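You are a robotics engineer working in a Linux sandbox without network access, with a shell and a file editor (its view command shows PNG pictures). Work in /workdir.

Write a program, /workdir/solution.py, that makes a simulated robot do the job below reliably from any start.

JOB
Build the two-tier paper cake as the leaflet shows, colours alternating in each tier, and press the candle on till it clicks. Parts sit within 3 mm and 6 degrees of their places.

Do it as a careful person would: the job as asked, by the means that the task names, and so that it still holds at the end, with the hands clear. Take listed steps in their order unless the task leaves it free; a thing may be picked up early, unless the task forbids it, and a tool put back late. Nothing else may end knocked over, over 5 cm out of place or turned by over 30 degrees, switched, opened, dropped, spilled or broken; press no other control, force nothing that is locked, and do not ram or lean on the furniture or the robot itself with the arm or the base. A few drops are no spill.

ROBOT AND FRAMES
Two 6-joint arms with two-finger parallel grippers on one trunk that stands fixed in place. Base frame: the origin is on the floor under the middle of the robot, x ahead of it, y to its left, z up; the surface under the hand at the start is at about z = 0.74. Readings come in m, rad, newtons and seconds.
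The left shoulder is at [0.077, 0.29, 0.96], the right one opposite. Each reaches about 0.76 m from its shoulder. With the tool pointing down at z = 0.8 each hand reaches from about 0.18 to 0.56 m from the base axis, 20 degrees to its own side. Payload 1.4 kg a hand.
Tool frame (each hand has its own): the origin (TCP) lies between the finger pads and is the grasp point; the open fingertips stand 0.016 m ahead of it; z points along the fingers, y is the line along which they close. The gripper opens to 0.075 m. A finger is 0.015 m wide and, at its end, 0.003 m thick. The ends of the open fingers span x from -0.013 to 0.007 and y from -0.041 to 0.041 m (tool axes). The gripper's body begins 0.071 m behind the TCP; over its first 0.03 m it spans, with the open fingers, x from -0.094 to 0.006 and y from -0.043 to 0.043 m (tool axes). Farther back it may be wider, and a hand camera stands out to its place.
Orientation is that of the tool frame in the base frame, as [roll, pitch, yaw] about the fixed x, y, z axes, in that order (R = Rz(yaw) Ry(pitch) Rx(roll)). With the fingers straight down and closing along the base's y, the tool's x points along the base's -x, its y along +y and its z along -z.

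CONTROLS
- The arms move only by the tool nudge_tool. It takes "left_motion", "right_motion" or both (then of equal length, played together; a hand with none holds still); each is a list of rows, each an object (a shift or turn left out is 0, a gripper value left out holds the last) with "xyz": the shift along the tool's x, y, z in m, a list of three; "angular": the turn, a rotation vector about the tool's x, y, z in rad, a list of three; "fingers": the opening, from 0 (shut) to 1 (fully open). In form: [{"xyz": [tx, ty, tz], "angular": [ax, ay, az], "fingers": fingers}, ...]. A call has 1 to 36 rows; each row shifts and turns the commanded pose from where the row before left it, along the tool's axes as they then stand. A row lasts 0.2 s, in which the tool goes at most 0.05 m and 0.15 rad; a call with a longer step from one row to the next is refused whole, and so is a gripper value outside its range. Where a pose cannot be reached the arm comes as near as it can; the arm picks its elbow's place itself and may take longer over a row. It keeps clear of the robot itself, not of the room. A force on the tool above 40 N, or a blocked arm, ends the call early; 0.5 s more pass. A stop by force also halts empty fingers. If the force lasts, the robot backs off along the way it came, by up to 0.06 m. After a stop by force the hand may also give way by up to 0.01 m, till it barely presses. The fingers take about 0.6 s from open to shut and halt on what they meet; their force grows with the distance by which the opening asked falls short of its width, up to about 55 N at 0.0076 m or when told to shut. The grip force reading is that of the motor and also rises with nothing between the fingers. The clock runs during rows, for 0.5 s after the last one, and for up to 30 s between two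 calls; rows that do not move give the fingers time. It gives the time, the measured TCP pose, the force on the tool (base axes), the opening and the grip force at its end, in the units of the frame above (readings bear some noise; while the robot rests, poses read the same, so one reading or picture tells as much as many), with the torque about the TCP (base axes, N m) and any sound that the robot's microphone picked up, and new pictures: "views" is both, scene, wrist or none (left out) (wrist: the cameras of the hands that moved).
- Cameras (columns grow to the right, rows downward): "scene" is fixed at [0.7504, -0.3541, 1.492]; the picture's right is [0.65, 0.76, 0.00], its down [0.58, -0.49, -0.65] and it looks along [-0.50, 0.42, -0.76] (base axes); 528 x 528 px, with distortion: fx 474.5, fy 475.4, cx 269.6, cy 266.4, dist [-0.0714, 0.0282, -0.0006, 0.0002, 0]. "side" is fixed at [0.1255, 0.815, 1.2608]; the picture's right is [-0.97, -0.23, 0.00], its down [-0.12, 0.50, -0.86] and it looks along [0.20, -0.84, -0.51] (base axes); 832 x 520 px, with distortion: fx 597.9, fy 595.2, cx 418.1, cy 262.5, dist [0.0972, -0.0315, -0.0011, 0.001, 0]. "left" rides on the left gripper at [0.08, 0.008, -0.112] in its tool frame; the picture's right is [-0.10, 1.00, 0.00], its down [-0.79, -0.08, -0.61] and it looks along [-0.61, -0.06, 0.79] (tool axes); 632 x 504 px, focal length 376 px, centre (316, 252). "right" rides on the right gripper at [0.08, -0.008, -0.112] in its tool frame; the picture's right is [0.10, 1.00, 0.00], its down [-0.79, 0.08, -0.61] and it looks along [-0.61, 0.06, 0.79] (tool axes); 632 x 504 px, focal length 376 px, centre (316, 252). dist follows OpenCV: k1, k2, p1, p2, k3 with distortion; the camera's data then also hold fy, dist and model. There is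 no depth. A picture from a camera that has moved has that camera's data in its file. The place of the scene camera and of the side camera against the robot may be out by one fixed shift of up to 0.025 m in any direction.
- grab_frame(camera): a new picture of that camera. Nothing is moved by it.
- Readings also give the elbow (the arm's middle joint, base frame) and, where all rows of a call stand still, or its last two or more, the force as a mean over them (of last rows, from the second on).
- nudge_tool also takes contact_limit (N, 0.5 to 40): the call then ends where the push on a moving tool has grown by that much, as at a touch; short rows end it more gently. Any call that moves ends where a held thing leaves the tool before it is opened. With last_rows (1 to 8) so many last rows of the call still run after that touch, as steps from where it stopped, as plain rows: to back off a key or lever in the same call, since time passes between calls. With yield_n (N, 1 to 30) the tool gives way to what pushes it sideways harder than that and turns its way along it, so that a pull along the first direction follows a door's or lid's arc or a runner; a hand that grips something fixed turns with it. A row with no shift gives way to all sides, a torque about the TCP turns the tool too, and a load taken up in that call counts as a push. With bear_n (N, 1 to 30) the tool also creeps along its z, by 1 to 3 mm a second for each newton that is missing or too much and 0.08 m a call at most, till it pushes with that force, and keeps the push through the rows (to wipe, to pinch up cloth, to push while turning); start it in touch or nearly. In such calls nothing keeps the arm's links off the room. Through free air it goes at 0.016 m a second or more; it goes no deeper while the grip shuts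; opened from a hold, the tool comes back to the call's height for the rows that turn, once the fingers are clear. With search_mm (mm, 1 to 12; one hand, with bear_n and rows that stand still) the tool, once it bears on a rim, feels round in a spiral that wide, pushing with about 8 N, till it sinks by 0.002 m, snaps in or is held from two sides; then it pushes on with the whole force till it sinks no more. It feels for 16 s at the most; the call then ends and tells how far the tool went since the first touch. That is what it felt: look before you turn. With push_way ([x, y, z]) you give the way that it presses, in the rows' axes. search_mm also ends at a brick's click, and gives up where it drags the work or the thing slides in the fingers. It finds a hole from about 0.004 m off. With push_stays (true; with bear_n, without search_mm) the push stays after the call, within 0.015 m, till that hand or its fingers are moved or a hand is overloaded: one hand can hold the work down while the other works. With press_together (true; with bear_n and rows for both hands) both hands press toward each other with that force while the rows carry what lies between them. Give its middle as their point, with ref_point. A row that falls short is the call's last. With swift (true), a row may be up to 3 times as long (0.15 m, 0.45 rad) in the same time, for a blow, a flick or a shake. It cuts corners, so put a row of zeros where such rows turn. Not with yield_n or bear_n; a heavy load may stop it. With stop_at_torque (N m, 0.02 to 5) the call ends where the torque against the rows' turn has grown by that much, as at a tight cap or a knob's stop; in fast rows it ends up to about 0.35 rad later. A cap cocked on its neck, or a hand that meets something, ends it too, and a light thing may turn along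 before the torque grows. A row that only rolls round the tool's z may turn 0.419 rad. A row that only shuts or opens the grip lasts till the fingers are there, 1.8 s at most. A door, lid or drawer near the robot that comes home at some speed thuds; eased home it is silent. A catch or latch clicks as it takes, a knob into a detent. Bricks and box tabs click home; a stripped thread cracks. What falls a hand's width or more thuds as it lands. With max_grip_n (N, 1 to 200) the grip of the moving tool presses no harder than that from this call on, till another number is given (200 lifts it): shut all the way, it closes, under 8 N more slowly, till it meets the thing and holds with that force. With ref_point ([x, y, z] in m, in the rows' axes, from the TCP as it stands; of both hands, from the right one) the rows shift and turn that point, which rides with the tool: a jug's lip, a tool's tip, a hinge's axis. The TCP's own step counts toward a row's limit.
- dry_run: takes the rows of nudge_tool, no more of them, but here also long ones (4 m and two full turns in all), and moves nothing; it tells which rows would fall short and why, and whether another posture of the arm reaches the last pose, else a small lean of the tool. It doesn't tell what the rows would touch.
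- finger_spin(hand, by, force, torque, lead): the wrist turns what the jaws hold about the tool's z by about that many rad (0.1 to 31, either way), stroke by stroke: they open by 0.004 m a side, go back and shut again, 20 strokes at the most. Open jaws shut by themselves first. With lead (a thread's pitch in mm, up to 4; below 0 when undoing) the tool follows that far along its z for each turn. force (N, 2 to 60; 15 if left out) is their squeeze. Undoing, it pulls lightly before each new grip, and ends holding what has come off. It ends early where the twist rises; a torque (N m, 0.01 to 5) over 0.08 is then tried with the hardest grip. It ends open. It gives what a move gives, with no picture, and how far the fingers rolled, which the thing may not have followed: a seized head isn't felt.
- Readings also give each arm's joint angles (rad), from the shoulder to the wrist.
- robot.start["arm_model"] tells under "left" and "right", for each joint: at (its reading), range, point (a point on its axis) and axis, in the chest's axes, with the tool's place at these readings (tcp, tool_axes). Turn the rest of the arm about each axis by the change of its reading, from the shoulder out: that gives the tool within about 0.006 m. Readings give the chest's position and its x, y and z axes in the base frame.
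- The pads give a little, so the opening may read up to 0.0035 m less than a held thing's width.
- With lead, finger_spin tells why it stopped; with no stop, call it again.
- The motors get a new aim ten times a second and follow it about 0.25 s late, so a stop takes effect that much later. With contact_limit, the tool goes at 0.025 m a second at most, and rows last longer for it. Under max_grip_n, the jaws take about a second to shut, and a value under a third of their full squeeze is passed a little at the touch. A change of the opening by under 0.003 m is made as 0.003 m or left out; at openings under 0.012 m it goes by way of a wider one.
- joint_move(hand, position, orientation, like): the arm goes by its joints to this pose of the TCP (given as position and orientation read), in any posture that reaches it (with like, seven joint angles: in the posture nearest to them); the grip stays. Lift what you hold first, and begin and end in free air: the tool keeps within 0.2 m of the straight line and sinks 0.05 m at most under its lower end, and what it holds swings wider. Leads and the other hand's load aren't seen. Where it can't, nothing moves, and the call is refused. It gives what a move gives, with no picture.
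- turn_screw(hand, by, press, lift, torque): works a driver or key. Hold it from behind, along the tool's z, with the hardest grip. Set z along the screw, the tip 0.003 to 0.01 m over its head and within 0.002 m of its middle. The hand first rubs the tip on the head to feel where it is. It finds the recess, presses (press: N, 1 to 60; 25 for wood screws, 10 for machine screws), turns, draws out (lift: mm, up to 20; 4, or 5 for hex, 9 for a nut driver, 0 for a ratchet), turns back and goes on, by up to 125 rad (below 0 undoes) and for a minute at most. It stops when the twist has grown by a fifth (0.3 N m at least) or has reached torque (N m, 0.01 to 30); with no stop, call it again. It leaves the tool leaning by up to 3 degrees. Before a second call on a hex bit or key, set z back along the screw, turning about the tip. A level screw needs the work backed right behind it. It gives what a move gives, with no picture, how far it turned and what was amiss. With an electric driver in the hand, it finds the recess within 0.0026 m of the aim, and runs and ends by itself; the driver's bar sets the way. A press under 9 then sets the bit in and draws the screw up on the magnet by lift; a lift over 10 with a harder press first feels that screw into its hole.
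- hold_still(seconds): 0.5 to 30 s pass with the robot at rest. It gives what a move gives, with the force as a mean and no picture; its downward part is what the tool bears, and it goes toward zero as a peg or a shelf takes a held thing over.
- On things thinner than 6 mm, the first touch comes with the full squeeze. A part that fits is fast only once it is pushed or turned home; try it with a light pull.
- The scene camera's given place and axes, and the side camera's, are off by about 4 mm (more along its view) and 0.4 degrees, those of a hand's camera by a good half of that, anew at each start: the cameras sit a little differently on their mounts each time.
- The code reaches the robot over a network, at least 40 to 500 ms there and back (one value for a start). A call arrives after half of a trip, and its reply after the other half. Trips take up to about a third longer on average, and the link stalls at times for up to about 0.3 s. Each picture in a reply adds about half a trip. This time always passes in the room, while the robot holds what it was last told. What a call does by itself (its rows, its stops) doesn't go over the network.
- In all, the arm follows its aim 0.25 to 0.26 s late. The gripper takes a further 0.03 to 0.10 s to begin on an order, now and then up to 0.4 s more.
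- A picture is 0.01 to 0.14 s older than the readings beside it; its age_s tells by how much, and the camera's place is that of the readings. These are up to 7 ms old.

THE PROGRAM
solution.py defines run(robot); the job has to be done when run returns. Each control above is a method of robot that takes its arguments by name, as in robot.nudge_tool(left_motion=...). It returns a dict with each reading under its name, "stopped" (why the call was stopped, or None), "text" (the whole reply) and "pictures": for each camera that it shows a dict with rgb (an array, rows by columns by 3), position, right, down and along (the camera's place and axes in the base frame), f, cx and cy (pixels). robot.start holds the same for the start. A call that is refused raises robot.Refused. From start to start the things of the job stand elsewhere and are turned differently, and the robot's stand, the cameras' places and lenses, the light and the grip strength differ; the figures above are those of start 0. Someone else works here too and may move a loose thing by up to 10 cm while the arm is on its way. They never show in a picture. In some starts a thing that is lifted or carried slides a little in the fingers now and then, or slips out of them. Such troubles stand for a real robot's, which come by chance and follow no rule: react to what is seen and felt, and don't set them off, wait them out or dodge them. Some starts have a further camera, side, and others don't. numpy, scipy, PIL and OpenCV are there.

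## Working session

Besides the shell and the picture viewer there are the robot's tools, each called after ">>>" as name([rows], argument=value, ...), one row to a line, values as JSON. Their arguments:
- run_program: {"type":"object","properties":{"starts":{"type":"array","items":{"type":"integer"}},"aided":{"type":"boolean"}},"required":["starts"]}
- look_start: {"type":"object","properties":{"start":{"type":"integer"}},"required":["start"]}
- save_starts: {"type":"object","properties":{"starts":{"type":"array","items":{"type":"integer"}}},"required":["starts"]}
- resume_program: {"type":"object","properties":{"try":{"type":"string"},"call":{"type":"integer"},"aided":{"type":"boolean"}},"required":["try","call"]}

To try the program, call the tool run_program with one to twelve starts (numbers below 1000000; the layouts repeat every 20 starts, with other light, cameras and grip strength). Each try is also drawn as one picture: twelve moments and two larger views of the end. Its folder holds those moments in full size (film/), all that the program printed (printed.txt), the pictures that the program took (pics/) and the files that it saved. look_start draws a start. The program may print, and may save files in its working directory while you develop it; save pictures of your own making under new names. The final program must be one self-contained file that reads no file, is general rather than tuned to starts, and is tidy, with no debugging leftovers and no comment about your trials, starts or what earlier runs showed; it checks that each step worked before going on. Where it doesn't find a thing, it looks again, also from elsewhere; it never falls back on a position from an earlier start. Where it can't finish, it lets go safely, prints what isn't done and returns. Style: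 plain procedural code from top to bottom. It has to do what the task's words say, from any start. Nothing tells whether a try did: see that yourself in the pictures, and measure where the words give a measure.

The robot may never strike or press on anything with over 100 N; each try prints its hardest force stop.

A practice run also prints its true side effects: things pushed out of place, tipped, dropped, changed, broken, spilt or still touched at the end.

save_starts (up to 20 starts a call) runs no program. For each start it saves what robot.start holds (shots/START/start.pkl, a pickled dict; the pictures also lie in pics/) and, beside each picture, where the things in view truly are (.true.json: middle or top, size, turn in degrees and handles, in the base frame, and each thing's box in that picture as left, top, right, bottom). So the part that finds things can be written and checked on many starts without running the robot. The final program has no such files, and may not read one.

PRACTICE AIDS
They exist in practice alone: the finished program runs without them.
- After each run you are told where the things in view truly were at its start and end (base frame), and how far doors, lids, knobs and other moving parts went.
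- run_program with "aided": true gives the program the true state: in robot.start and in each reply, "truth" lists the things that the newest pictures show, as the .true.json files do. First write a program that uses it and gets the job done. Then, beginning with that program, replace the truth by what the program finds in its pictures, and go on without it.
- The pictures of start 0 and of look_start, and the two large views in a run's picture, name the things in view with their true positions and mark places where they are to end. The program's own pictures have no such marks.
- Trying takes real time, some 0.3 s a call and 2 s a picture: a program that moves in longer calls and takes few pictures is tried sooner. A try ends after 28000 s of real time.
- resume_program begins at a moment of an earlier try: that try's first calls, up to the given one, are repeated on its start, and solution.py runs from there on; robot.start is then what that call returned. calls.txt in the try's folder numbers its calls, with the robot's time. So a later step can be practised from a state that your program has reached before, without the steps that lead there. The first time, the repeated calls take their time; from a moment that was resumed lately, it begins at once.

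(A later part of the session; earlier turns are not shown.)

```bash
cd /workdir; cat src/p3*.py src/p4*.py
```

```text
# ---------------------------------------------------------------- arms

# The errors of an arm, as the filter holds them.
OFFSET, SAG, STAND, PLAY, MOUNT = slice(0, 6), slice(6, 12), slice(12, 18), slice(18, 24), slice(24, 30)
ERROR_SPREAD = np.r_[[0.035] * 6, 0, 2e-5, 3e-5, 8e-5, 8e-5, 0, [20] * 3, [0.012] * 3,
                     [0.6] * 3, [0.0035] * 3, [1.5] * 3, [0.003] * 3]
ARM_SIZE = len(ERROR_SPREAD)
JOINTS = [0, 1, 3, 4, 5, 6]
LEAST_BEND = 0.25
# A joint starts to turn when its aim is FRICTION away from the middle of its dead band, which lies at LEAD.
FRICTION = np.array([0.008, 0.019, 0.015, 0.015, 0.013, 0.016])
LEAD = np.array([0, -0.004, -0.001, -0.002, 0, 0])
STIFFNESS = 1000 * np.array([72, 72, 72, 24, 10, 10])


def read_pose(reply, hand):
    turn = Rotation.from_euler("xyz", reply[hand + "_orientation"]).as_matrix()
    return frame(1000 * np.array(reply[hand + "_position"]), turn)


def camera_pose(picture):
    axes = np.transpose([picture["right"], picture["down"], picture["along"]])
    return frame(1000 * np.array(picture["position"]), Rotation.from_matrix(axes).as_matrix())


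def load_arm(start, hand):
    model, chest = start["arm_model"][hand], np.array(start["chest position"])
    axes = np.array(model["axis"])[JOINTS]
    axes /= norm(axes, axis=1)[:, None]
    points = 1000 * (np.array(model["point"])[JOINTS] + chest)
    tool = Rotation.from_matrix(np.transpose(model["tool_axes"])).as_matrix()
    first = HANDS.index(hand) * ARM_SIZE
    return {"at": np.array(model["at"])[JOINTS], "range": np.array(model["range"])[JOINTS],
            "axes": axes, "points": points, "tool": frame(1000 * (model["tcp"] + chest), tool),
            "wrist": points[5] + axes[5] * (axes[5] @ (points[4] - points[5])),
            "mount": inv(read_pose(start, hand)) @ camera_pose(start["pictures"][hand]),
            "errors": np.zeros(ARM_SIZE), "columns": slice(first, first + ARM_SIZE),
            "command": read_pose(start, hand), "lead": LEAD.copy(), "friction": FRICTION.copy(),
            "teal": np.array([-0.2, -0.01, 4.92, 1.0])}


def chain(arm, joints):
    """The tool's pose by the arm model, and the twist of each joint."""
    pose, twists = np.eye(4), np.zeros((6, 6))
    for i, (axis, point) in enumerate(zip(arm["axes"], arm["points"])):
        twists[3:, i] = pose[:3, :3] @ axis
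        twists[:3, i] = skew(carried(pose, point)) @ twists[3:, i]
        turn = rotation(axis * (joints[i] - arm["at"][i]))
        pose = pose @ frame(point - turn @ point, turn)
    return pose @ arm["tool"], twists


def model_joints(arm, tool):
    """Invert chain. A pose beyond reach is drawn in; also give by how much."""
    (swing, pitch, _, _, yaw, roll), points = arm["axes"], arm["points"]
    motion = tool @ inv(arm["tool"])
    wrist = carried(motion, arm["wrist"]) - points[0]
    base = angle_about(swing, arm["wrist"] - points[0], wrist)
    back = rotation(-base * swing)
    turn = back @ motion[:3, :3]
    total = angle_about(pitch, skew(pitch) @ roll, skew(pitch) @ turn @ roll)
    turn = rotation(-total * pitch) @ turn
    fifth = angle_about(yaw, roll, turn @ roll)
    sixth = angle_about(roll, yaw, rotation(-fifth * yaw) @ turn @ yaw)
    upper, fore = points[2] - points[1], points[3] - points[2]
    span = points[0] + back @ wrist + rotation(total * pitch) @ (points[3] - arm["wrist"]) - points[1]
    squares, product = upper @ upper + fore @ fore, 2 * norm(upper) * norm(fore)
    room = np.sqrt(max(squares + product * np.cos(LEAST_BEND) - span[2] ** 2, 1.0))
    short = max(norm(span[:2]) - room, 0.0)
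    span[:2] *= 1 - short / norm(span[:2])
    elbow = np.arccos(np.clip((span @ span - squares) / product, -1, 1)) - angle_about(pitch, upper, fore)
    shoulder = angle_about(pitch, upper + rotation(elbow * pitch) @ fore, span)
    joints = arm["at"] + (base, shoulder, elbow, total - shoulder - elbow, fifth, sixth)
    return wrapped(joints), short


def levers(arm, joints):
    """How fast each joint lifts the gripper's weight."""
    pose, twists = chain(arm, joints)
    return twists[2] - skew(carried(pose, (-40, 0, -100)))[2] @ twists[3:]


def friction_at(arm, joints):
    """The shoulder's friction grows with its load."""
    return arm["friction"] * (1, 0.37 + abs(levers(arm, joints)[1]) / 475, 1, 1, 1, 1)


def corrections(arm):
    errors, shoulder = arm["errors"], frame(arm["points"][0])
    return shoulder @ frame(*errors[STAND].reshape(2, 3)) @ inv(shoulder), frame(*errors[PLAY].reshape(2, 3))


def true_tool(arm, joints):
    """The tool's true pose at these readings, and its twist for each error of the arm."""
    lever, (stand, play) = levers(arm, joints), corrections(arm)
    pose, twists = chain(arm, joints + arm["errors"][OFFSET] + arm["errors"][SAG] * lever)
    pose, twists = stand @ pose @ play, adjoint(stand) @ twists
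    return pose, np.hstack([twists, twists * lever, adjoint(frame(arm["points"][0])), adjoint(pose), np.zeros((6, 6))])


def joints_for(arm, tool):
    """Invert true_tool; also give how far the pose lies beyond reach."""
    stand, play = corrections(arm)
    joints, short = model_joints(arm, inv(stand) @ tool @ inv(play))
    joints = joints - arm["errors"][OFFSET]
    return joints - arm["errors"][SAG] * levers(arm, joints), short


def joint_room(arm, joints):
    return min((joints - arm["range"][:, 0]).min(), (arm["range"][:, 1] - joints).min())


def joints_now(hand):
    return model_joints(state[hand], read_pose(state["reply"], hand))[0]


def tool_now(hand):
    return true_tool(state[hand], joints_now(hand))[0]


def gap_now(hand):
    return 1000 * state["reply"][hand + "_finger_gap"]


# ---------------------------------------------------------------- the filter

SIZE = 2 * ARM_SIZE + 6 * len(KIT)
FIT_SLACK = np.diag(np.r_[[0.15] * 3, [0.003] * 3] ** 2)
GOOD_MATCH, FAIR_MATCH = 0.58, 0.5


def start_filter(start):
    state.update(reply=start, spread=np.zeros((SIZE, SIZE)), parts=[], tray=np.zeros((0, 2), np.float32))
    for hand in HANDS:
        arm = state[hand] = load_arm(start, hand)
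        arm["last_look"] = joints_now(hand)
        pose, twists = true_tool(arm, arm["last_look"])
        rows = (inv(adjoint(pose)) @ twists)[:3]
        state["spread"][arm["columns"], arm["columns"]] = np.linalg.solve(
            np.eye(ARM_SIZE) + np.diag(ERROR_SPREAD ** 2) @ rows.T @ rows / 10 ** 2, np.diag(ERROR_SPREAD ** 2))
    for index, kind in enumerate(KIT):
        first = 2 * ARM_SIZE + 6 * index
        state["parts"].append({"kind": kind, "pose": None, "hand": None, "doubt": True, "fell": False, "match": None,
                               "shown": 0, "seat": None, "fixes": 0, "failed": dict.fromkeys(HANDS, 0.0),
                               "columns": slice(first, first + 6)})


def known_parts():
    return [part for part in state["parts"] if part["pose"] is not None]


def pose_of(part):
    return tool_now(part["hand"]) @ part["pose"] if part["hand"] else part["pose"]


def middle_of(part):
    return carried(pose_of(part), MODELS[part["kind"]]["middle"])


def centre_of(part):
    return part["pose"] @ frame(MODELS[part["kind"]]["middle"])


def loosen(parts, pivot, spreads):
    """Allow that parts have moved as one, by about these shifts along and turns about the axes of pivot."""
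    link = np.zeros((SIZE, 6))
    for part in parts:
        link[part["columns"]] = adjoint(inv(centre_of(part)) @ pivot) * spreads
        link[part["columns"]][5] *= not MODELS[part["kind"]]["round"]
    state["spread"] += link @ link.T


def loosen_level(parts, shift, turn, upward=0.0, tip=0.0):
    loosen(parts, centre_of(parts[0]), (shift, shift, upward, tip, tip, turn))


def put(part, pose):
    """Set the pose of a part afresh."""
    part["pose"] = pose
    state["spread"][part["columns"]] = state["spread"][:, part["columns"]] = 0
    loosen_level([part], 0.1, 0.002, 0.15, 0.002)


def pads_of(part):
    """A frame between the pads, with y along their line of closing and z along the held part's upright."""
    up = part["pose"][:3, 2]
    return frame((0.5, 0, 9), (0, np.arctan2(up[0], up[2]), 0))


def forget_play(hand):
    """What the arm model misses holds only near the posture in which it was seen."""
    arm, joints = state[hand], joints_now(hand)
    keep = 0.95 * np.exp(-norm(joints - arm["last_look"]) / 0.7)
    columns = np.arange(SIZE)[arm["columns"]][PLAY]
    arm["last_look"] = joints
    arm["errors"][PLAY] *= keep
    state["spread"][columns] *= keep
    state["spread"][:, columns] *= keep
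    state["spread"][columns, columns] += (1 - keep ** 2) * ERROR_SPREAD[PLAY] ** 2


def snapshot():
    return (state["spread"].copy(), [state[hand]["errors"].copy() for hand in HANDS],
            [part["pose"] for part in state["parts"]])


def restore(saved):
    state["spread"] = saved[0].copy()
    for hand, errors in zip(HANDS, saved[1]):
        state[hand]["errors"] = errors.copy()
    for part, pose in zip(state["parts"], saved[2]):
        part["pose"] = pose


def advance(step):
    for hand in HANDS:
        state[hand]["errors"] += step[state[hand]["columns"]]
    for part in known_parts():
        middle = MODELS[part["kind"]]["middle"]
        shift, turn = step[part["columns"]].reshape(2, 3)
        part["pose"] = part["pose"] @ frame(middle + shift, turn) @ frame(-middle)


def filter_step(terms, taken):
    """The step that best meets the terms, after the step already taken, and the new spread."""
    weight, pull = np.zeros((SIZE, SIZE)), np.zeros(SIZE)
    for link, rows, misses, weights in terms:
        local = (rows.T * weights) @ rows
        slack = link.T @ inv(np.eye(6) + local @ FIT_SLACK)
        weight += slack @ local @ link
        pull += slack @ ((rows.T * weights) @ misses)
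    spread = np.linalg.solve(np.eye(SIZE) + state["spread"] @ weight, state["spread"])
    spread = (spread + spread.T) / 2
    return spread @ (pull + weight @ taken) - taken, spread


# ---------------------------------------------------------------- seeing

def make_view(hand, picture):
    arm, rgb = state[hand], picture["rgb"].astype(np.float32)
    logs = np.log(cv2.GaussianBlur(rgb, (0, 0), 0.8) + 4)
    tint = np.dstack([logs[..., 0] - logs[..., 1], logs[..., 2] - logs[..., 1], logs[..., 1]])
    teal = (tint[..., 0] < -0.1) & (abs(tint[..., 1] + 0.02) < 0.22) & (tint[..., 2] > 4.2)
    arm["teal"] += teal.sum() * np.r_[np.median(tint[teal], 0), 1] if teal.any() else 0
    view = {"hand": hand, "tint": tint - (arm["teal"][:3] / arm["teal"][3]).astype(np.float32), "maps": {},
            "lab": 1.4 * cv2.GaussianBlur(cv2.cvtColor(np.sqrt(rgb / 255), cv2.COLOR_RGB2Lab), (0, 0), 0.8),
            "f": picture["f"], "centre": np.array([picture["cx"], picture["cy"]]) - 0.5,
            "size": np.array(rgb.shape[1::-1]), "joints": joints_now(hand), "gap": gap_now(hand)}
    aim(view)
    return view


def solids_of(part):
    return [(pose_of(part), solid) for solid in MODELS[part["kind"]]["solids"]]


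def aim(view):
    """Bring the camera of a view, and all that can hide things in it, up to the filter."""
    arm = state[view["hand"]]
    view["tool"], view["twists"] = true_tool(arm, view["joints"])
    view["camera"] = view["tool"] @ arm["mount"] @ frame(*arm["errors"][MOUNT].reshape(2, 3))
    view["near"] = [(view["tool"], solid + (0, 0, 0, 2.5)) for solid in gripper_solids(view["gap"])]
    view["far"] = [(np.eye(4), np.array([(1, 0, 0, SLAB[0]), (0, 0, 1, SLAB[1]), (0, 0, -1, -805)]))]
    for part in known_parts():
        if part["seat"] is not None or not part["doubt"]:
            view["near" if part["hand"] else "far"] += solids_of(part)


def project(view, points):
    local = (points - view["camera"][:3, 3]) @ view["camera"][:3, :3]
    return local[..., :2] / np.maximum(local[..., 2:], 1) * view["f"] + view["centre"]


def passage(points, eye, pose, planes):
    """The shares of the way from points to the eye at which it enters and leaves a solid."""
    normals = planes[:, :3] @ pose[:3, :3].T
    start = (points - pose[:3, 3]) @ normals.T - planes[:, 3]
    change = normals @ (eye - pose[:3, 3]) - planes[:, 3] - start + 1e-9
    return np.where(change < 0, -start / change, 0).max(1), np.where(change > 0, -start / change, 1).min(1)


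def in_sight(view, points, solids):
    """The indices of the points that lie in the picture with no solid before them."""
    eye, pixels = view["camera"][:3, 3], project(view, points)
    seen = np.flatnonzero(((pixels > 4) & (pixels < view["size"] - 5)).all(1))
    points = points + 2 * (eye - points) / norm(eye - points, axis=1)[:, None]
    for solid in solids:
        enter, leave = passage(points[seen], eye, *solid)
        seen = seen[enter >= leave]
    return seen


def far_points(view, step):
    """A point far out on the ray of every so many pixels."""
    pixels = np.dstack(np.meshgrid(*(np.arange(step // 2, size, step) for size in view["size"])))
    return carried(view["camera"], 400 * np.dstack([(pixels - view["centre"]) / view["f"], np.ones(pixels.shape[:2])]))


def likeness(tint, colours):
    table = COLOUR_TABLE[colours]
    return np.exp(-0.5 * np.square((tint - table[..., :3]) / table[..., 3:]).sum(-1))


def link_of(view, part):
    """How the filter's state moves a part against the camera, in the axes of the part."""
    columns, link = state[view["hand"]]["columns"], np.zeros((6, SIZE))
    link[:, columns][:, MOUNT] = -adjoint(view["camera"])
    if not part["hand"]:
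        link[:, columns] -= view["twists"]
    centre = pose_of(part) @ frame(MODELS[part["kind"]]["middle"])
    link = inv(adjoint(centre)) @ link
    if "columns" in part:
        link[:, part["columns"]] = np.eye(6)
    return link, centre


def pixel_rows(view, centre, points, normals):
    """How far points move along normals in the picture as their part moves."""
    local = (points - view["camera"][:3, 3]) @ view["camera"][:3, :3]
    slope = np.c_[normals, -(normals * local[:, :2]).sum(1) / local[:, 2]] * view["f"] / local[:, 2:]
    slope = slope @ view["camera"][:3, :3].T @ centre[:3, :3]
    return np.c_[slope, np.cross(carried(inv(centre), points), slope)]


def outline(view, part):
    """The visible outline of a part: points, pixels, outward normals in the picture and colours."""
    model, pose, eye = MODELS[part["kind"]], pose_of(part), view["camera"][:3, 3]
    edges = [model["edges"]]
    for x, radius, low, high, count, colour in model["posts"]:
        ray = (carried(inv(pose), eye) - (x, 0, 0)) * (1, 1, 0)
        for side in (-1, 1):
            out = rotation(side * np.arccos(min(radius / norm(ray), 1)) * UP) @ ray / norm(ray)
            edges.append(line(radius * out + (x, 0, low), radius * out + (x, 0, high), count, -out, NONE, colour))
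    edges = np.vstack(edges)
    points = carried(pose, edges[:, :3])
    along, inward, facing = (edges[:, i:i + 3] @ pose[:3, :3].T for i in (3, 6, 9))
    rays = (eye - points) / norm(eye - points, axis=1)[:, None]
    keep = (abs((along * rays).sum(1)) < 0.95) & (~facing.any(1) | ((facing * rays).sum(1) > 0.15))
< truncated lines 339-387 >
...p))[:, None]) / width[:, None]) ** 2)
                total = odds.sum(1)
                found = total / (total + 0.15)
                part["match"] = found[colours > 0].mean()
                terms.append((link, rows, (odds * offsets).sum(1) / (total + 1e-9), found / width ** 2))
            step, spread = filter_step(terms, taken)
        advance(step)
        taken += step
        aim(view)
    state["spread"] = spread


def open_pixels(view):
    """Where the picture is not covered by the hand or what it holds."""
    if "open" not in view:
        points = far_points(view, 4)
        mask = np.zeros(points.shape[:2], np.float32)
        mask.flat[in_sight(view, points.reshape(-1, 3), view["near"])] = 1
        view["open"] = cv2.resize(mask, tuple(view["size"]), interpolation=cv2.INTER_NEAREST)
    return view["open"]


def colour_scores(view, faces, places, turn):
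    """How well the face samples show their colours when turned and set at each of the places."""
    pixels = project(view, places[:, None] + faces[:, :3] @ rotation(turn * UP).T)
    pixels = np.clip(np.rint(pixels), 0, view["size"] - 1).astype(int)
    index = pixels[..., 1] * view["size"][0] + pixels[..., 0]
    shown, scores = open_pixels(view).ravel()[index], np.ones(len(places))
    colours = np.unique(faces[:, 3]).astype(int)
    for colour in colours:
        if abs(colour) not in view["maps"]:
            view["maps"][abs(colour)] = np.sqrt(likeness(view["tint"], abs(colour))).ravel()
        group = faces[:, 3] == colour
        hits, count = (view["maps"][abs(colour)][index[:, group]] * shown[:, group]).sum(1), shown[:, group].sum(1)
        if colour > 0:
            scores *= (hits / np.maximum(count, 0.6 * group.sum())) ** (1 / (colours > 0).sum())
        else:
            scores *= 1 - 0.7 * hits / np.maximum(count, 1)
    return scores


def colour_search(view, faces, pivot, radius, turn, count=1):
    """The best level moves, within a radius and a turn about pivot, of face samples: (score, move)."""
    faces = faces - np.r_[pivot, 0]
    step = np.clip(radius / 4, 2, 6)
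    line_of_steps = np.arange(-(radius // step), radius // step + 1) * step
    places = pivot + np.array(np.meshgrid(line_of_steps, line_of_steps, 0)).reshape(3, -1).T
    places = places[(abs(project(view, places) - view["centre"]) < view["size"] / 2 + 60).all(1)]
    turns = np.arange(-(turn // (step / 18)), turn // (step / 18) + 1) * step / 18
    scores = np.array([colour_scores(view, faces, places, angle) for angle in turns])
    around = np.array(np.meshgrid((-1, 0, 1), (-1, 0, 1), 0)).reshape(3, -1).T
    moves = []
    while len(moves) < count and scores.size and scores.max() > 0.2:
        row, column = np.unravel_index(scores.argmax(), scores.shape)
        place, angle = places[column], turns[row]
        scores[:, norm(places - place, axis=1) < 22] = 0
        for fine in (step / 2, step / 3, step / 5):
            angles = angle + (np.array([-1, 0, 1]) * fine / 18 if turn else np.zeros(1))
            local = np.array([colour_scores(view, faces, place + fine * around, a) for a in angles])
            row, column = np.unravel_index(local.argmax(), local.shape)
            place, angle = place + fine * around[column], angles[row]
        moves.append((local.max(), frame(place, angle * UP) @ frame(-pivot)))
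    return moves


def faces_of(kind, pose):
    faces = MODELS[kind]["faces"]
    return np.c_[carried(pose, faces[:, :3]), faces[:, 3]]


def unsure_of(view, part):
    link = link_of(view, part)[0]
    return np.sqrt(((link @ state["spread"]) * link).sum(1))


def mistakable(view, part):
    """Whether the camera's place against a wedge is so unsure that a like one could be taken for it."""
    return not MODELS[part["kind"]]["round"] and unsure_of(view, part)[:2].max() > 12


def align(view, part):
    """Find a part by its colours where the filter is too unsure to go by edges."""
    (link, centre), unsure = link_of(view, part), unsure_of(view, part)
    faces = faces_of(part["kind"], part["pose"])
    seen = faces[in_sight(view, faces[:, :3], view["near"] + view["far"])]
    if unsure[:2].max() < 1.5 or len(seen) < 0.6 * len(faces):
        return
    turn = 0 if MODELS[part["kind"]]["round"] else 3 * unsure[5] + 0.1
    for score, move in colour_search(view, faces, centre[:3, 3], 3 * unsure[:2].max() + 4, turn):
        if score > 0.45:
            points = seen[:, :3].repeat(2, 0)
            normals = np.tile(np.eye(2), (len(seen), 1))
            misses = ((project(view, carried(move, points)) - project(view, points)) * normals).sum(1)
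            rows = pixel_rows(view, centre, points, normals)
            weights = np.full(len(rows), 0.5 / np.square(rows[:, :2]).sum())
            step, state["spread"] = filter_step([(link, rows, misses, weights)], np.zeros(SIZE))
            advance(step)
            aim(view)


def beside_ray(view, point, other):
    """How far another point lies from the ray through a point."""
    eye = view["camera"][:3, 3]
    return norm(np.cross(point - eye, other - eye)) / norm(point - eye)


def guesses(view, kind, pose, fallen):
    """Poses that look alike from the camera, each with how it may rise and tip, and a handicap."""
    model, found = MODELS[kind], []
    pivot, grip = frame(model["middle"] + (4, 0, 0)), frame(model["middle"] * (1, 1, 2))
    for turn in (0, -2.1, 2.1) if kind in SMALL else (0,):
        level = pose @ pivot @ frame(NONE, turn * UP) @ inv(pivot)
        ray = (view["camera"] - level @ grip)[:3, 3]
        found.append((level, (6, 0.08) if "stub" in model else (), 0))
        found += [(shifted(level, rise * ray / ray[2]) @ grip @ frame(NONE, tip) @ inv(grip), (8, 0.1), 0.06)
                  for rise in fallen * [8, 30, 55, 80] for tip in np.vstack([NONE, 0.25 * spokes(4)])]
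    faces, solids = model["faces"][model["faces"][:, 3] > 0, :3], view["near"] + view["far"]
    return [guess for guess in found if len(in_sight(view, carried(guess[0], faces), solids)) > 0.7 * len(faces)]


def discover(view, kind):
    """Give what shows of this kind, and is not yet explained, to the parts that are in doubt."""
    model, camera = MODELS[kind], view["camera"]
    family = [part for part in state["parts"] if part["kind"] == kind]
    ahead = camera[:3, :3] @ (0, -0.3, 1)
    rest = frame(camera[:3, 3] + ahead * (TRAY_HEIGHT - camera[2, 3]) / ahead[2])
    pivot, radius = carried(rest, model["middle"]), 1.1 * (camera[2, 3] - TRAY_HEIGHT)
    for score, move in colour_search(view, faces_of(kind, rest), pivot, radius, 0 if model["round"] else np.pi,
                                     len(family) + 2):
        place, fallen = carried(move, pivot), any(part["fell"] for part in family)
        doubted = [part for part in family if part["doubt"] and part["seat"] is None and not part["hand"]]
        explained = any(beside_ray(view, place, middle_of(part))
                        < (20 if part["match"] else 30 + 3 * unsure_of(view, part)[:2].max())
                        for part in family if not part["doubt"])
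        if score < (0.25 if fallen else 0.4) or explained or not doubted:
            continue
        part = min(doubted, key=lambda other: 150 if other["pose"] is None else norm(middle_of(other) - place))
        saved = snapshot()
        best = (0.6, saved, None, 0)
        for pose, freedom, handicap in guesses(view, kind, move @ rest, fallen):
            restore(saved)
            put(part, pose)
            loosen_level([part], 3, 0.1, *freedom)
            aim(view)
            fit_outlines(view, [part])
            if part["shown"] >= 30 and part["match"] - handicap > best[0]:
                best = (part["match"] - handicap, snapshot(), part["match"], handicap)
        restore(best[1])
        part.update(match=best[2], doubt=best[2] is None, fell=part["fell"] or best[3] > 0)
        aim(view)


def note_tray(view):
    """Widen the known floor of the tray by the largest teal patch in the view."""
    teal = (likeness(view["tint"][::4, ::4], COLOUR["teal"]) > 0.3).astype(np.uint8)
    count, labels, stats, _ = cv2.connectedComponentsWithStats(cv2.erode(teal, np.ones((3, 3))))
    if count > 1 and stats[1:, 4].max() > 400 and any(part["match"] for part in known_parts() if not part["hand"]):
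        pixels = 4 * np.argwhere(labels == 1 + stats[1:, 4].argmax())[:, ::-1]
        rays = np.c_[(pixels - view["centre"]) / view["f"], np.ones(len(pixels))] @ view["camera"][:3, :3].T
        rays = rays[rays[:, 2] < -0.6]
        eye = view["camera"][:3, 3]
        points = np.vstack([state["tray"], (eye + rays * (TRAY_HEIGHT - eye[2]) / rays[:, 2:])[:, :2]])
        state["tray"] = cv2.convexHull(points.astype(np.float32))[:, 0] if len(points) else state["tray"]


def mean_match(parts):
    seen = [part for part in parts if part["match"] is not None]
    return np.average([part["match"] for part in seen], weights=[part["shown"] for part in seen]) if seen else 0


def best_fit(view, parts, trials, bar):
    """Try moves of parts, each with its spreads and a handicap, and keep the one that matches best above bar."""
    saved = snapshot()
    best = (bar, saved, [part["match"] for part in parts])
    for pivot, move, spreads, handicap in trials:
        for part in parts:
            part["pose"] = pivot @ move @ inv(pivot) @ part["pose"]
        loosen(parts, pivot, spreads)
        aim(view)
        if spreads[0] > 2:
            for part in parts:
                align(view, part)
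        fit_outlines(view, parts)
        if mean_match(parts) - handicap > best[0]:
            best = (mean_match(parts) - handicap, snapshot(), [part["match"] for part in parts])
        restore(saved)
    restore(best[1])
    for part, match in zip(parts, best[2]):
        part["match"] = match
    aim(view)


def slopes_at(view, points):
    """The steps of colour in the picture at these points, each scaled to one at the most."""
    if "slopes" not in view:
        slopes = np.dstack([cv2.Sobel(view["lab"], cv2.CV_32F, *way) for way in ((1, 0), (0, 1))])
        view["slopes"] = slopes / np.sqrt(np.square(slopes).sum(2, keepdims=True) + 15 ** 2)
    pixels = project(view, points).astype(np.float32)
    return np.dstack([cv2.remap(half, pixels, None, cv2.INTER_LINEAR) for half in np.dsplit(view["slopes"], 2)])


def clear_of_others(view, points):
    return in_sight(view, points, view["near"] + [(pose, planes + (0, 0, 0, 1.2)) for pose, planes in view["far"]])


def remember_looks(view, part):
    """Keep the points of a held part at which the picture shows the clearest steps."""
    eye, points = view["camera"][:3, 3], far_points(view, 2).reshape(-1, 3)
    ways = [passage(points, eye, *solid) for solid in solids_of(part)]
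    shares = np.max([leave * (enter < leave) for enter, leave in ways], 0)
    points = (points + shares[:, None] * (eye - points))[shares > 0]
    points = points[clear_of_others(view, points)]
    slopes = slopes_at(view, points[None])[0]
    clearest = np.argsort(-norm(slopes, axis=1))[:600]
    part["looks"] = carried(inv(pose_of(part)), points[clearest]), slopes[clearest]


def slide_of(view, part):
    """How a held part has slid and swung between the pads, going by its remembered looks."""
    (points, slopes), pads = part["looks"], pads_of(part)
    points, units = carried(inv(pads) @ part["pose"], points), np.array([1, 1, 1, 0.03, 0.03, 0.03])

    def scores(moves):
        places = np.array([carried(view["tool"] @ pads @ frame(*(move * units).reshape(2, 3)), points) for move in moves])
        return (slopes_at(view, places) * slopes).sum(2).mean(1) - 0.015 * np.sqrt(norm(moves, axis=1))

    model = MODELS[part["kind"]]
    sinks = np.arange(-5, min(model["bulk"][:, 2].max() - model["grip"][2] - 2, 22), 0.7)
    grid = np.array([(0, 0, -sink, 0, swing, 0) for sink in sinks for swing in range(-14, 15)])
    steps, found = np.vstack([np.zeros(6), np.eye(6)[[0, 2, 4, 5]], -np.eye(6)[[0, 2, 4, 5]]]), []
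    for move in (np.zeros(6), *grid[np.argsort(-scores(grid))[:4]]):
        for size in np.repeat((0.8, 0.4, 0.2), 4):
            move = move + size * steps[scores(move + size * steps).argmax()]
        found.append(move)
    return found[scores(np.array(found)).argmax()] * units


def follow_held(view, part):
    """Fit a part that has just been gripped. From then on, see whether it moves in the fingers."""
    if part["looks"] is None:
        fit_outlines(view, [part])
        remember_looks(view, part)
    else:
        pads = pads_of(part)
        part["pose"] = pads @ frame(*slide_of(view, part).reshape(2, 3)) @ inv(pads) @ part["pose"]
        aim(view)


def follow_nudged(view, parts):
    """Fit parts that no longer match where they were."""
    pivot, still = centre_of(parts[0]), np.eye(4)
    trials = [(pivot, still, (1.5, 1.5, 0, 0, 0, 0.04), 0), (pivot, still, (10, 10, 0, 0, 0, 0.2), 0.04)]
    if len(parts) == 1:
        trials.append((pivot, still, (3, 3, 4, 0.06, 0.06, 0.06), 0.1))
    best_fit(view, parts, trials, max(mean_match(parts) + 0.06, GOOD_MATCH))


def study(hand, picture):
    """Take in a new picture from a hand's camera."""
    forget_play(hand)
    view = make_view(hand, picture)
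    fingers = [{"kind": kind, "hand": hand, "pose": frame((0, side * view["gap"] / 2, 0))}
               for kind, side in (("finger+", 1), ("finger-", -1))]
    for part in state["parts"]:
        part["match"] = None
    standing = [part for part in known_parts() if not part["hand"]]
    for part in sorted(standing, key=lambda other: unsure_of(view, other)[:2].max()):
        if not part["doubt"] and not mistakable(view, part):
            align(view, part)
    parts = standing = [part for part in standing if not mistakable(view, part)]
    saved = snapshot()
    for _ in range(4):
        fit_outlines(view, fingers + parts)
        poor = [part for part in parts if part["match"] is not None and part["match"] < FAIR_MATCH]
        if not poor:
            break
        limit = (min(part["match"] for part in poor) + FAIR_MATCH) / 2
        parts = [part for part in parts if part["match"] is None or part["match"] > limit]
        restore(saved)
        aim(view)
    for part in standing:
        group = cake() if part["kind"] == "drum" else [part]
        threaded = MODELS[part["kind"]]["round"] and part["seat"] is not None
        if not threaded and sum(member["shown"] for member in group if member["match"] is not None) >= 30:
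            if mean_match(group) < GOOD_MATCH and not part["doubt"]:
                follow_nudged(view, group)
            part["doubt"] = bool(mean_match(group) < (GOOD_MATCH if part["doubt"] else FAIR_MATCH - 0.05))
    for kind in dict.fromkeys(part["kind"] for part in state["parts"] if part["doubt"] and part["seat"] is None):
        if not seated() if kind == "drum" else state["linked"]:
            discover(view, kind)
    note_tray(view)
    return view
```

```bash
cd /workdir; sed -n 208,268p src/p4*.py
```

```text
            out = rotation(side * np.arccos(min(radius / norm(ray), 1)) * UP) @ ray / norm(ray)
            edges.append(line(radius * out + (x, 0, low), radius * out + (x, 0, high), count, -out, NONE, colour))
    edges = np.vstack(edges)
    points = carried(pose, edges[:, :3])
    along, inward, facing = (edges[:, i:i + 3] @ pose[:3, :3].T for i in (3, 6, 9))
    rays = (eye - points) / norm(eye - points, axis=1)[:, None]
    keep = (abs((along * rays).sum(1)) < 0.95) & (~facing.any(1) | ((facing * rays).sum(1) > 0.15))
    keep = np.flatnonzero(keep)
    if "columns" in part:
        keep = keep[in_sight(view, points[keep], view["near"] + view["far"] + int(part["doubt"]) * solids_of(part))]
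    else:
        keep = keep[in_sight(view, points[keep], [])]
    points, along, inward = points[keep], along[keep], inward[keep]
    pixels = project(view, points)
    normals = (project(view, points + 0.1 * along) - pixels)[:, ::-1] * (1, -1)
    normals /= norm(normals, axis=1)[:, None]
    normals[((project(view, points + 0.01 * inward) - pixels) * normals).sum(1) > 0] *= -1
    return points, pixels, normals, edges[keep, 12].astype(int)


def edges_near(view, pixels, normals, colours, reach):
    """Steps in the picture along each normal: their offsets, and how well each fits the colour."""
    steps, along = np.arange(-reach - 2, reach + 3), normals[:, ::-1] * (1, -1)
    lab = tint = 0
    for aside in (-1.5, 0, 1.5):
        xy = ((pixels + aside * along)[:, None] + steps[:, None] * normals[:, None]).astype(np.float32)
        lab = lab + cv2.remap(view["lab"], xy, None, cv2.INTER_LINEAR, borderMode=cv2.BORDER_REPLICATE) / 3
        tint = tint + cv2.remap(view["tint"], xy, None, cv2.INTER_LINEAR, borderMode=cv2.BORDER_REPLICATE) / 3
    slope = norm(lab[:, 2:] - lab[:, :-2], axis=2)
    before, here, after = slope[:, :-2], slope[:, 1:-1], slope[:, 2:]
    peak = (here > before) & (here >= after)
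    offsets = steps[2:-2] + peak * 0.5 * (before - after) / np.minimum(before - 2 * here + after, -1e-6)
    inside = np.sqrt(likeness(tint[:, :-4], colours[:, None])) * np.where(colours == COLOUR["any"], 0.5, 1)[:, None]
    return offsets, peak * here ** 2 / (here ** 2 + 16) * (0.05 + 0.95 * inside)


def fit_outlines(view, parts):
    """Fit the filter to the edges in the view, and note in each part how well it matches."""
    taken, spread = np.zeros(SIZE), state["spread"]
    for shrinks in ((1, 0.7), (0.5, 0.35), (0.2, 0)):
        samples = []
        for part in parts:
            points, pixels, normals, colours = outline(view, part)
            part["match"], part["shown"] = None, np.count_nonzero(colours)
            if part["shown"] >= 14:
                link, centre = link_of(view, part)
                rows = pixel_rows(view, centre, points, normals)
                blur = np.clip(np.sqrt(((rows @ link @ state["spread"]) * (rows @ link)).sum(1)), 2, 7)
                reach = int(3 + 2.2 * shrinks[0] * blur.max())
                samples.append((part, link, rows, colours, blur, *edges_near(view, pixels, normals, colours, reach)))
        step = np.zeros(SIZE)
        for shrink in np.repeat(shrinks, 2):
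            terms = []
            for part, link, rows, colours, blur, offsets, strengths in samples:
                width = np.maximum(shrink * blur, 1)
                odds = strengths * np.exp(-0.5 * ((offsets - (rows @ (link @ step))[:, None]) / width[:, None]) ** 2)
                total = odds.sum(1)
                found = total / (total + 0.15)
                part["match"] = found[colours > 0].mean()
                terms.append((link, rows, (odds * offsets).sum(1) / (total + 1e-9), found / width ** 2))
            step, spread = filter_step(terms, taken)
```

```bash
cd /workdir; cat src/p5*.py src/p6*.py
```

```text
# ---------------------------------------------------------------- moving

POINTING_DOWN = np.diag([-1.0, 1.0, -1.0])
PARKED = {"left": (250, 440, 960), "right": (250, -360, 960)}
FULL_GAP = 75.0
# The front edge (x, z) of the slab on which the arms stand, and of the box round it that the robot keeps out of.
SLAB, KEEP_OUT = np.array([160.0, 865.0]), np.array([145.0, 880.0])


def tool_pose(place, yaw=0.0, lean=0.0):
    """The fingers point down, leaning away from the camera's side."""
    return frame(place, rotation(yaw * UP) @ rotation((0, -lean, 0)) @ POINTING_DOWN)


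def within_range(hand, joints):
    limits = state[hand]["range"]
    return np.clip(joints, limits[:, 0] + 0.04, limits[:, 1] - 0.04)


def anchor(hand):
    """Give the arm a known aim at the place where it stands."""
    arm, robot = state[hand], state["robot"]
    arm["command"] = chain(arm, within_range(hand, joints_now(hand)) + arm["lead"])[0]
    try:
        state["reply"] = robot.joint_move(
            hand=hand, position=(arm["command"][:3, 3] / 1000).tolist(),
            orientation=Rotation.from_matrix(arm["command"][:3, :3]).as_euler("xyz").tolist())
    except robot.Refused:
        arm["command"] = read_pose(state["reply"], hand)


def rows_to(command, goal, reach=48.0, swing=0.145):
    """Rows of nudge_tool that lead from one aim to another."""
    step = inv(command) @ goal
    count = int(max(norm(step[:3, 3]) / reach, norm(rotation_vector(step)) / swing)) + 1
    poses = [between(command, goal, i / count) for i in range(count + 1)]
    steps = [inv(a) @ b for a, b in zip(poses, poses[1:])]
    return [{"xyz": (step[:3, 3] / 1000).tolist(), "angular": rotation_vector(step).tolist()} for step in steps]


def drive(hand, aims, gap=None, **options):
    """Play joint aims, a row for each. False if the call was cut short; an error if the held part is gone."""
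    arm, rows, held = state[hand], [], held_by(hand)
    for joints in aims:
        goal = chain(arm, joints)[0]
        rows += rows_to(arm["command"], goal)
        arm["command"] = goal
    if gap is not None:
        rows[0]["fingers"] = min(gap / FULL_GAP, 1.0)
    for first in range(0, len(rows), 36):
        reply = state["reply"] = state["robot"].nudge_tool(**{hand + "_motion": rows[first:first + 36]}, **options)
        state["clicked"] |= "snap" in reply["text"] or "click" in reply["text"]
        short = reply["stopped"] or "out of reach" in reply["text"]
        if short:
            anchor(hand)
        if held and gap_now(hand) < 0.6 * MODELS[held["kind"]]["width"]:
            raise RuntimeError(f"the {held['kind']} part slipped out of the fingers")
        if short:
            return False
    return True


def follow(hand, path, gap=None, free=True):
    """Lead the joints along a path, each aimed ahead by its friction, which moves in free air refine."""
    arm, aims, last = state[hand], [], joints_now(hand)
    for joints in path:
        way, last = np.clip((joints - last) / 0.001, -1, 1), joints
        aims.append(joints + arm["lead"] + friction_at(arm, joints) * way)
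    done = drive(hand, aims + 2 * aims[-1:] + [last + arm["lead"]], gap)
    if done and free:
        lag = np.clip(last - joints_now(hand), -0.012, 0.012) * (abs(way) == 1)
        arm["lead"] = np.clip(arm["lead"] + 0.25 * lag, LEAD - 0.6 * FRICTION, LEAD + 0.6 * FRICTION)
        arm["friction"] = np.clip(arm["friction"] + 0.15 * lag * way, 0.6 * FRICTION, 1.4 * FRICTION)
    return done


def straight_path(hand, start, goal, step):
    count = int(max(norm(goal[:3, 3] - start[:3, 3]) / step, norm(rotation_vector(inv(start) @ goal)) / 0.08)) + 1
    return [within_range(hand, joints_for(state[hand], between(start, goal, (i + 1) / count))[0]) for i in range(count)]


def glide(hand, goal, step=8.0, gap=None, free=True):
    return follow(hand, straight_path(hand, tool_now(hand), goal, step), gap, free)


def settle(hand, goal, point=NONE, level=0.6, upward=1.2):
    """Push the joints through their friction until a point of the tool is where goal has it."""
    arm, push = state[hand], np.zeros(6)
    for _ in range(7):
        joints = joints_now(hand)
        tool, twists = true_tool(arm, joints)
        miss = carried(goal, point) - carried(tool, point)
        turn = rotation_vector(goal @ inv(tool))
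        error = within_range(hand, joints_for(arm, goal)[0]) - joints
        if abs(miss[2]) < upward and norm(turn) < 0.014 and norm(miss[:2]) < 2.5:
            if norm(miss[:2]) < level:
                return True
            slopes = (twists[:3] - skew(carried(tool, point)) @ twists[3:])[:2, 3:5]
            error = np.r_[0, 0, 0, np.linalg.solve(slopes.T @ slopes + 900 * np.eye(2), slopes.T @ miss[:2]), 0]
        error[abs(error) < 0.001] = 0
        again = push * error > 0
        push = np.where(again, push + np.sign(error) * np.maximum(abs(error), 0.15 * FRICTION),
                        0.7 * friction_at(arm, joints) * np.sign(error))
        push = np.clip(push, -2.2 * FRICTION, 2.2 * FRICTION)
        rest = joints + arm["lead"] + error
        if not drive(hand, 3 * [rest + push] + [rest]):
            break
    return False


def press(hand, goal, point, forces):
    """Aim for goal and beyond, so that the soft joints push a point of the tool straight down with each force."""
    arm = state[hand]
    joints = within_range(hand, joints_for(arm, goal)[0])
    twists = true_tool(arm, joints)[1][:, :6]
    lifts = twists[2] - skew(carried(goal, point))[2] @ twists[3:]
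    return drive(hand, [joints + arm["lead"] - lifts * force / STIFFNESS for force in forces])


def look(hand):
    return study(hand, state["robot"].grab_frame(camera=hand)["pictures"][hand])


def look_holding(hand):
    follow_held(look(hand), held_by(hand))


def set_fingers(hand, gap, **options):
    return drive(hand, 6 * [model_joints(state[hand], state[hand]["command"])[0]], gap, **options)


def held_by(hand):
    return next((part for part in state["parts"] if part["hand"] == hand), None)


def obstacles(hand, skip=None):
    """Upright cylinders round all that is in the way of a hand: x, y, top and radius."""
    rows = [(0, 0, TRAY_HEIGHT - 6, 2000)] + [(*state[side]["points"][0, :2], 1020, 48) for side in HANDS]
    rows += [(*PARKED[side][:2], 1020, 90) for side in HANDS if hand not in (side, None)]
    for part in known_parts():
        if part is not skip and not part["hand"]:
            for x, radius, top in MODELS[part["kind"]]["bulk"]:
                rows.append((*carried(part["pose"], (x, 0, top)), radius))
    return np.array(rows)


def clearance(points, cylinders):
    """How far points stay from the cylinders and from the robot's own slab."""
    aside = norm(points[:, None, :2] - cylinders[:, :2], axis=2) - cylinders[:, 3]
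    return min(np.maximum(aside, points[:, None, 2] - cylinders[:, 2]).min(), (points[:, ::2] - SLAB).max(1).min())


def passes(hand, path):
    """Ask the robot whether its arm would stay clear of its own body along a path of joints."""
    arm, rows, command, last = state[hand], [], state[hand]["command"], joints_now(hand)
    for joints in path:
        for step in np.linspace(last, joints, int(abs(joints - last).max() / 0.8) + 2)[1:]:
            goal = chain(arm, step)[0]
            rows += rows_to(command, goal, 1000, 3)
            command = goal
        last = joints
    try:
        return "meet" not in state["robot"].dry_run(**{hand + "_motion": rows})["text"]
    except state["robot"].Refused:
        return False


def route(hand, goal, points, bulge):
    """Joints that lead up, across and down to goal, as low as all that stands between allows."""
    arm, start, cylinders = state[hand], tool_now(hand), obstacles(hand)
    for height in max(start[2, 3], goal[2, 3]) + np.arange(0, 200, 10):
        tops = [shifted(pose, (bulge * (pose[0, 3] < 320), 0, height - pose[2, 3])) for pose in (start, goal)]
        a, b = (within_range(hand, joints_for(arm, pose)[0]) for pose in tops)
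        count = int(max(norm(tops[0] - tops[1]) / 24, abs(b - a).max() / 0.085)) + 2
        across = [a + (b - a) * share for share in (1 - np.cos(np.linspace(0, np.pi, count + 1)[1:])) / 2]
        if all(clearance(carried(true_tool(arm, joints)[0], points), cylinders) > 16 for joints in across):
            break
    corners = [shifted(pose, (height - pose[2, 3]) * UP) for pose in (start, goal)]
    legs = [(start, corners[0]), (corners[0], tops[0]), (tops[1], corners[1]), (corners[1], goal)]
    paths = [straight_path(hand, *leg, 15) if norm(leg[0] - leg[1]) > 1 else [] for leg in legs]
    return paths[0] + paths[1] + across + paths[2] + paths[3]


def travel(hand, goal, gap=None):
    """Go to goal over all obstacles, swinging wide where the robot's own body is in the way."""
    held, points = held_by(hand), gripper_points(gap or gap_now(hand))
    if held:
        points = np.vstack([points, carried(held["pose"], MODELS[held["kind"]]["edges"][::2, :3])])
    for bulge in (0, 40, 90):
        path = route(hand, goal, points, bulge)
        inner = [joints for joints in path[3:-2] if chain(state[hand], joints)[0][0, 3] < 320]
        if not inner or passes(hand, path[3:-2:len(path) // 20 + 1]):
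            break
    return follow(hand, path, gap)


def park(hand):
    travel(hand, tool_pose(PARKED[hand]))


def nearer_hand(place):
    return "left" if place[1] > -20 else "right"


def use(hand):
    """Take the other hand out of the way."""
    if state["working"] not in (hand, None):
        park(state["working"])
    state["working"] = hand


# ---------------------------------------------------------------- choosing grasps

LEANS = DEGREE * np.array([-33, -26, -18, -9, 0, 9, 18, 26, 33, 39, 45])
SPINS = DEGREE * np.arange(0, 360, 15)
OPEN_BY = 16.0
# Balls round the hand, as the robot keeps them from its slab: place in the tool frame and radius.
HAND_BALLS = np.array([(0, 0, -25, 48), (-30, 0, -100, 85)])


def grasp_of(model, spin, lean):
    """The tool in the frame of a part, its pads on the upright cylinder by which that is held."""
    turn = tool_pose(NONE, spin, lean)[:3, :3]
    pad, tips = turn @ (0.5, 0, 9), np.array([(6.8, 0, 15.8), (-5.8, 0, 15.8)]) @ turn[2]
    return frame(model["grip"] - (pad[0], pad[1], tips.min()), turn)


def hover_of(tool, rise):
    """The tool drawn back to where its camera sees what lies at the grasp."""
    return shifted(tool, np.r_[-min(rise, 50) * tool[:2, 2], rise])


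def grasp_costs(hand, part, pose, rise):
    """For each lean and spin, how awkward it is to hold the part at pose and by rise above it."""
    arm, model = state[hand], MODELS[part["kind"]]
    costs = np.full((len(LEANS), len(SPINS)), np.inf)
    if norm((carried(pose, model["grip"]) - arm["points"][0])[:2]) > 700:
        return costs
    points, cylinders = gripper_points(model["width"] + OPEN_BY), obstacles(hand, part)
    cylinders = cylinders[norm(cylinders[:, :2] - pose[:2, 3], axis=1) - cylinders[:, 3] < 260]
    for row, column in np.ndindex(costs.shape):
        tool = pose @ grasp_of(model, SPINS[column], LEANS[row])
        high, short = joints_for(arm, shifted(tool, rise * UP))
        if short > 0 or high[2] < 0.56 or joint_room(arm, high) < 0.07:
            continue
        low = joints_for(arm, tool)[0]
        room, clear = min(joint_room(arm, high), joint_room(arm, low)), clearance(carried(tool, points), cylinders)
        if room > 0.07 and clear > 4:
            balls = carried(tool, HAND_BALLS[:, :3])[:, ::2]
            from_slab = (norm(np.maximum(balls - KEEP_OUT, 0), axis=1) - HAND_BALLS[:, 3]).min()
            blind = carried(tool, arm["mount"][:3, 3])[0] < SLAB[0]
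            tight = np.maximum([1 - room / 0.35, 1 - (high[2] - 0.56) / 0.4, 2 - clear / 5,
                                1 - from_slab / 15, (low[2] - 2.35) / 0.2], 0)
            costs[row, column] = (LEANS[row] / 0.6) ** 2 + tight @ tight + 0.02 * abs(high[5]) + 0.4 * blind
    return costs


def turned(part, pose, steps):
    """The pose turned about the part's grip by so many spins."""
    grip = MODELS[part["kind"]]["grip"]
    return pose @ frame(grip, steps * SPINS[1] * UP) @ frame(-grip)


def best_way(hand, part, there, goal, here, seat=None):
    """The cheapest single grasp, given its costs there at the part and here at goal. A round part may turn."""
    turns = range(len(SPINS) if MODELS[part["kind"]]["round"] else 1)
    costs = np.array([there + np.roll(here, -steps, 1) for steps in turns])
    steps, row, column = np.unravel_index(costs.argmin(), costs.shape)
    goal = turned(part, goal, steps)
    return {"cost": costs.min() + 0.3 * (hand != state["working"]), "hand": hand, "part": part, "seat": seat,
            "source": part["pose"], "goal": goal, "spin": SPINS[column],
            "grasp": grasp_of(MODELS[part["kind"]], SPINS[column], LEANS[row]),
            "ends": [(part["pose"], there, row, column), (goal, here, row, (column + steps) % len(SPINS))]}


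def cheapest(ways):
    return min(ways, key=lambda way: way["cost"])


def allowed(way):
    """Ask the robot about both ends of a carry that lie near it, and strike out a grasp that it refuses."""
    hand = way["hand"]
    for pose, costs, row, column in way["ends"]:
        tool = pose @ way["grasp"]
        if tool[0, 3] < 330:
            use(hand)
            poses = [shifted(start, (110 * (start[0, 3] < 330), 0, 60)) for start in (tool_now(hand), tool)]
            poses += [shifted(tool, shift) for shift in ((-4, 0, 70), (-6, 0, 35), (-6, 0, -4))]
            if not passes(hand, [within_range(hand, joints_for(state[hand], pose)[0]) for pose in poses]):
                costs[max(row - 1, 0):row + 2, (column + np.arange(-1, 2)) % len(SPINS)] += 0.3
                costs[row, column] = np.inf
                return False
    return True


def free_spots(part):
    """A few places on the tray, handy for both arms, with room for the part whichever way it is turned."""
    model, cylinders, tray = MODELS[part["kind"]], obstacles(None, part)[1:], state["tray"]
    radius = norm(model["edges"][:, :2] - model["middle"][:2], axis=1).max()
    shoulders = np.array([state[hand]["points"][0, :2] for hand in HANDS])
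    spots = [np.array([x, y, TRAY_HEIGHT]) for x in range(260, 660, 10) for y in range(-350, 480, 10)
             if cv2.pointPolygonTest(tray, (x, y), True) > radius + 2]
    chosen = []
    for spot in sorted(spots, key=lambda place: abs(norm(place[:2] - shoulders, axis=1) - 370).max()):
        if clearance(spot[None], cylinders) > radius + 6 and all(norm(spot - other) > 70 for other in chosen):
            chosen.append(spot)
    return chosen[:3]


def stopovers(part):
    """Poses in which the part could stand for a while, each with the costs of the grasps there."""
    model = MODELS[part["kind"]]
    rests = [frame(spot, (heading(part["pose"]) + spin) * UP) @ frame((-model["middle"][0], 0, model.get("stub", 0)))
             for spot in free_spots(part) for spin in SPINS[::24 if model["round"] else 3]]
    return [(rest, {hand: grasp_costs(hand, part, rest, 50) for hand in HANDS}) for rest in rests]


def askew(part):
    """Whether a part may not stand level on the tray's floor: it has fallen, or it is off the tray."""
    return part["fell"] or cv2.pointPolygonTest(state["tray"], middle_of(part)[:2], True) < 0


def relay(part, there, rest, costs, goal, here):
    """The best way to set a part down at rest, counting what it costs to take it on from there."""
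    way = cheapest(best_way(hand, part, there[hand], rest, costs[hand]) for hand in HANDS)
    onward = cheapest(best_way(hand, part, costs[hand], goal, here[hand]) for hand in HANDS)
    return {**way, "cost": way["cost"] + onward["cost"] + 2}


def way_in_place(part, higher=0.0):
    """A grasp, if there is one, on a part that is only to be slid or turned where it stands."""
    pose = part["pose"]
    costs = {hand: grasp_costs(hand, part, shifted(pose, higher * UP), 50) + part["failed"][hand] for hand in HANDS}
    for _ in range(30):
        way = cheapest(best_way(hand, part, costs[hand], pose, costs[hand], part["seat"]) for hand in HANDS)
        way["grasp"] = shifted(way["grasp"], higher * UP)
        if way["cost"] < np.inf and allowed(way):
            return way
    return None


def way_out(part):
    """A short carry, by the very edge of the fingers, for a part whose grip is too near the slab for more."""
    spin = -heading(part["pose"])
    grasp = shifted(grasp_of(MODELS[part["kind"]], spin, -26 * DEGREE), 7 * rotation(spin * UP)[:, 0])
    return {"hand": nearer_hand(middle_of(part)), "part": part, "seat": None, "source": part["pose"],
            "goal": part["pose"], "spin": spin, "grasp": grasp}


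def plan(parts, seats):
    """The next carry of one of these like parts: to a seat or, if it needs a better grasp first, to a free spot."""
    kind, stops = parts[0]["kind"], {}
    model, goals = MODELS[kind], [seat_pose(kind, seat) for seat in seats]
    there = [{hand: grasp_costs(hand, part, part["pose"], 50) + part["failed"][hand] for hand in HANDS}
             for part in parts]
    here = [{hand: grasp_costs(hand, parts[0], goal @ frame((model["aside"] / 2, 0, 0)), model["rise"])
             for hand in HANDS} for goal in goals]
    for _ in range(150):
        direct = [[cheapest(best_way(hand, part, costs[hand], goal, here[j][hand], seats[j]) for hand in HANDS)
                   for j, goal in enumerate(goals)] for part, costs in zip(parts, there)]
        table = np.array([[min(way["cost"], 12) for way in row] for row in direct])
        pairs = list(zip(*linear_sum_assignment(table)))
        ways = [{**direct[i][j], "cost": direct[i][j]["cost"] + 4 * askew(parts[i])} for i, j in pairs]
        if cheapest(ways)["cost"] > 3.5:
            for i, j in pairs:
                stops[i] = stops.get(i) or stopovers(parts[i])
                ways += [relay(parts[i], there[i], rest, costs, goals[j], here[j]) for rest, costs in stops[i]]
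        way = cheapest(ways)
        if way["cost"] == np.inf:
            break
        if allowed(way):
            return way
    return next((way_out(part) for part in parts if carried(part["pose"], model["grip"])[0] < SLAB[0] + 30), None)
```

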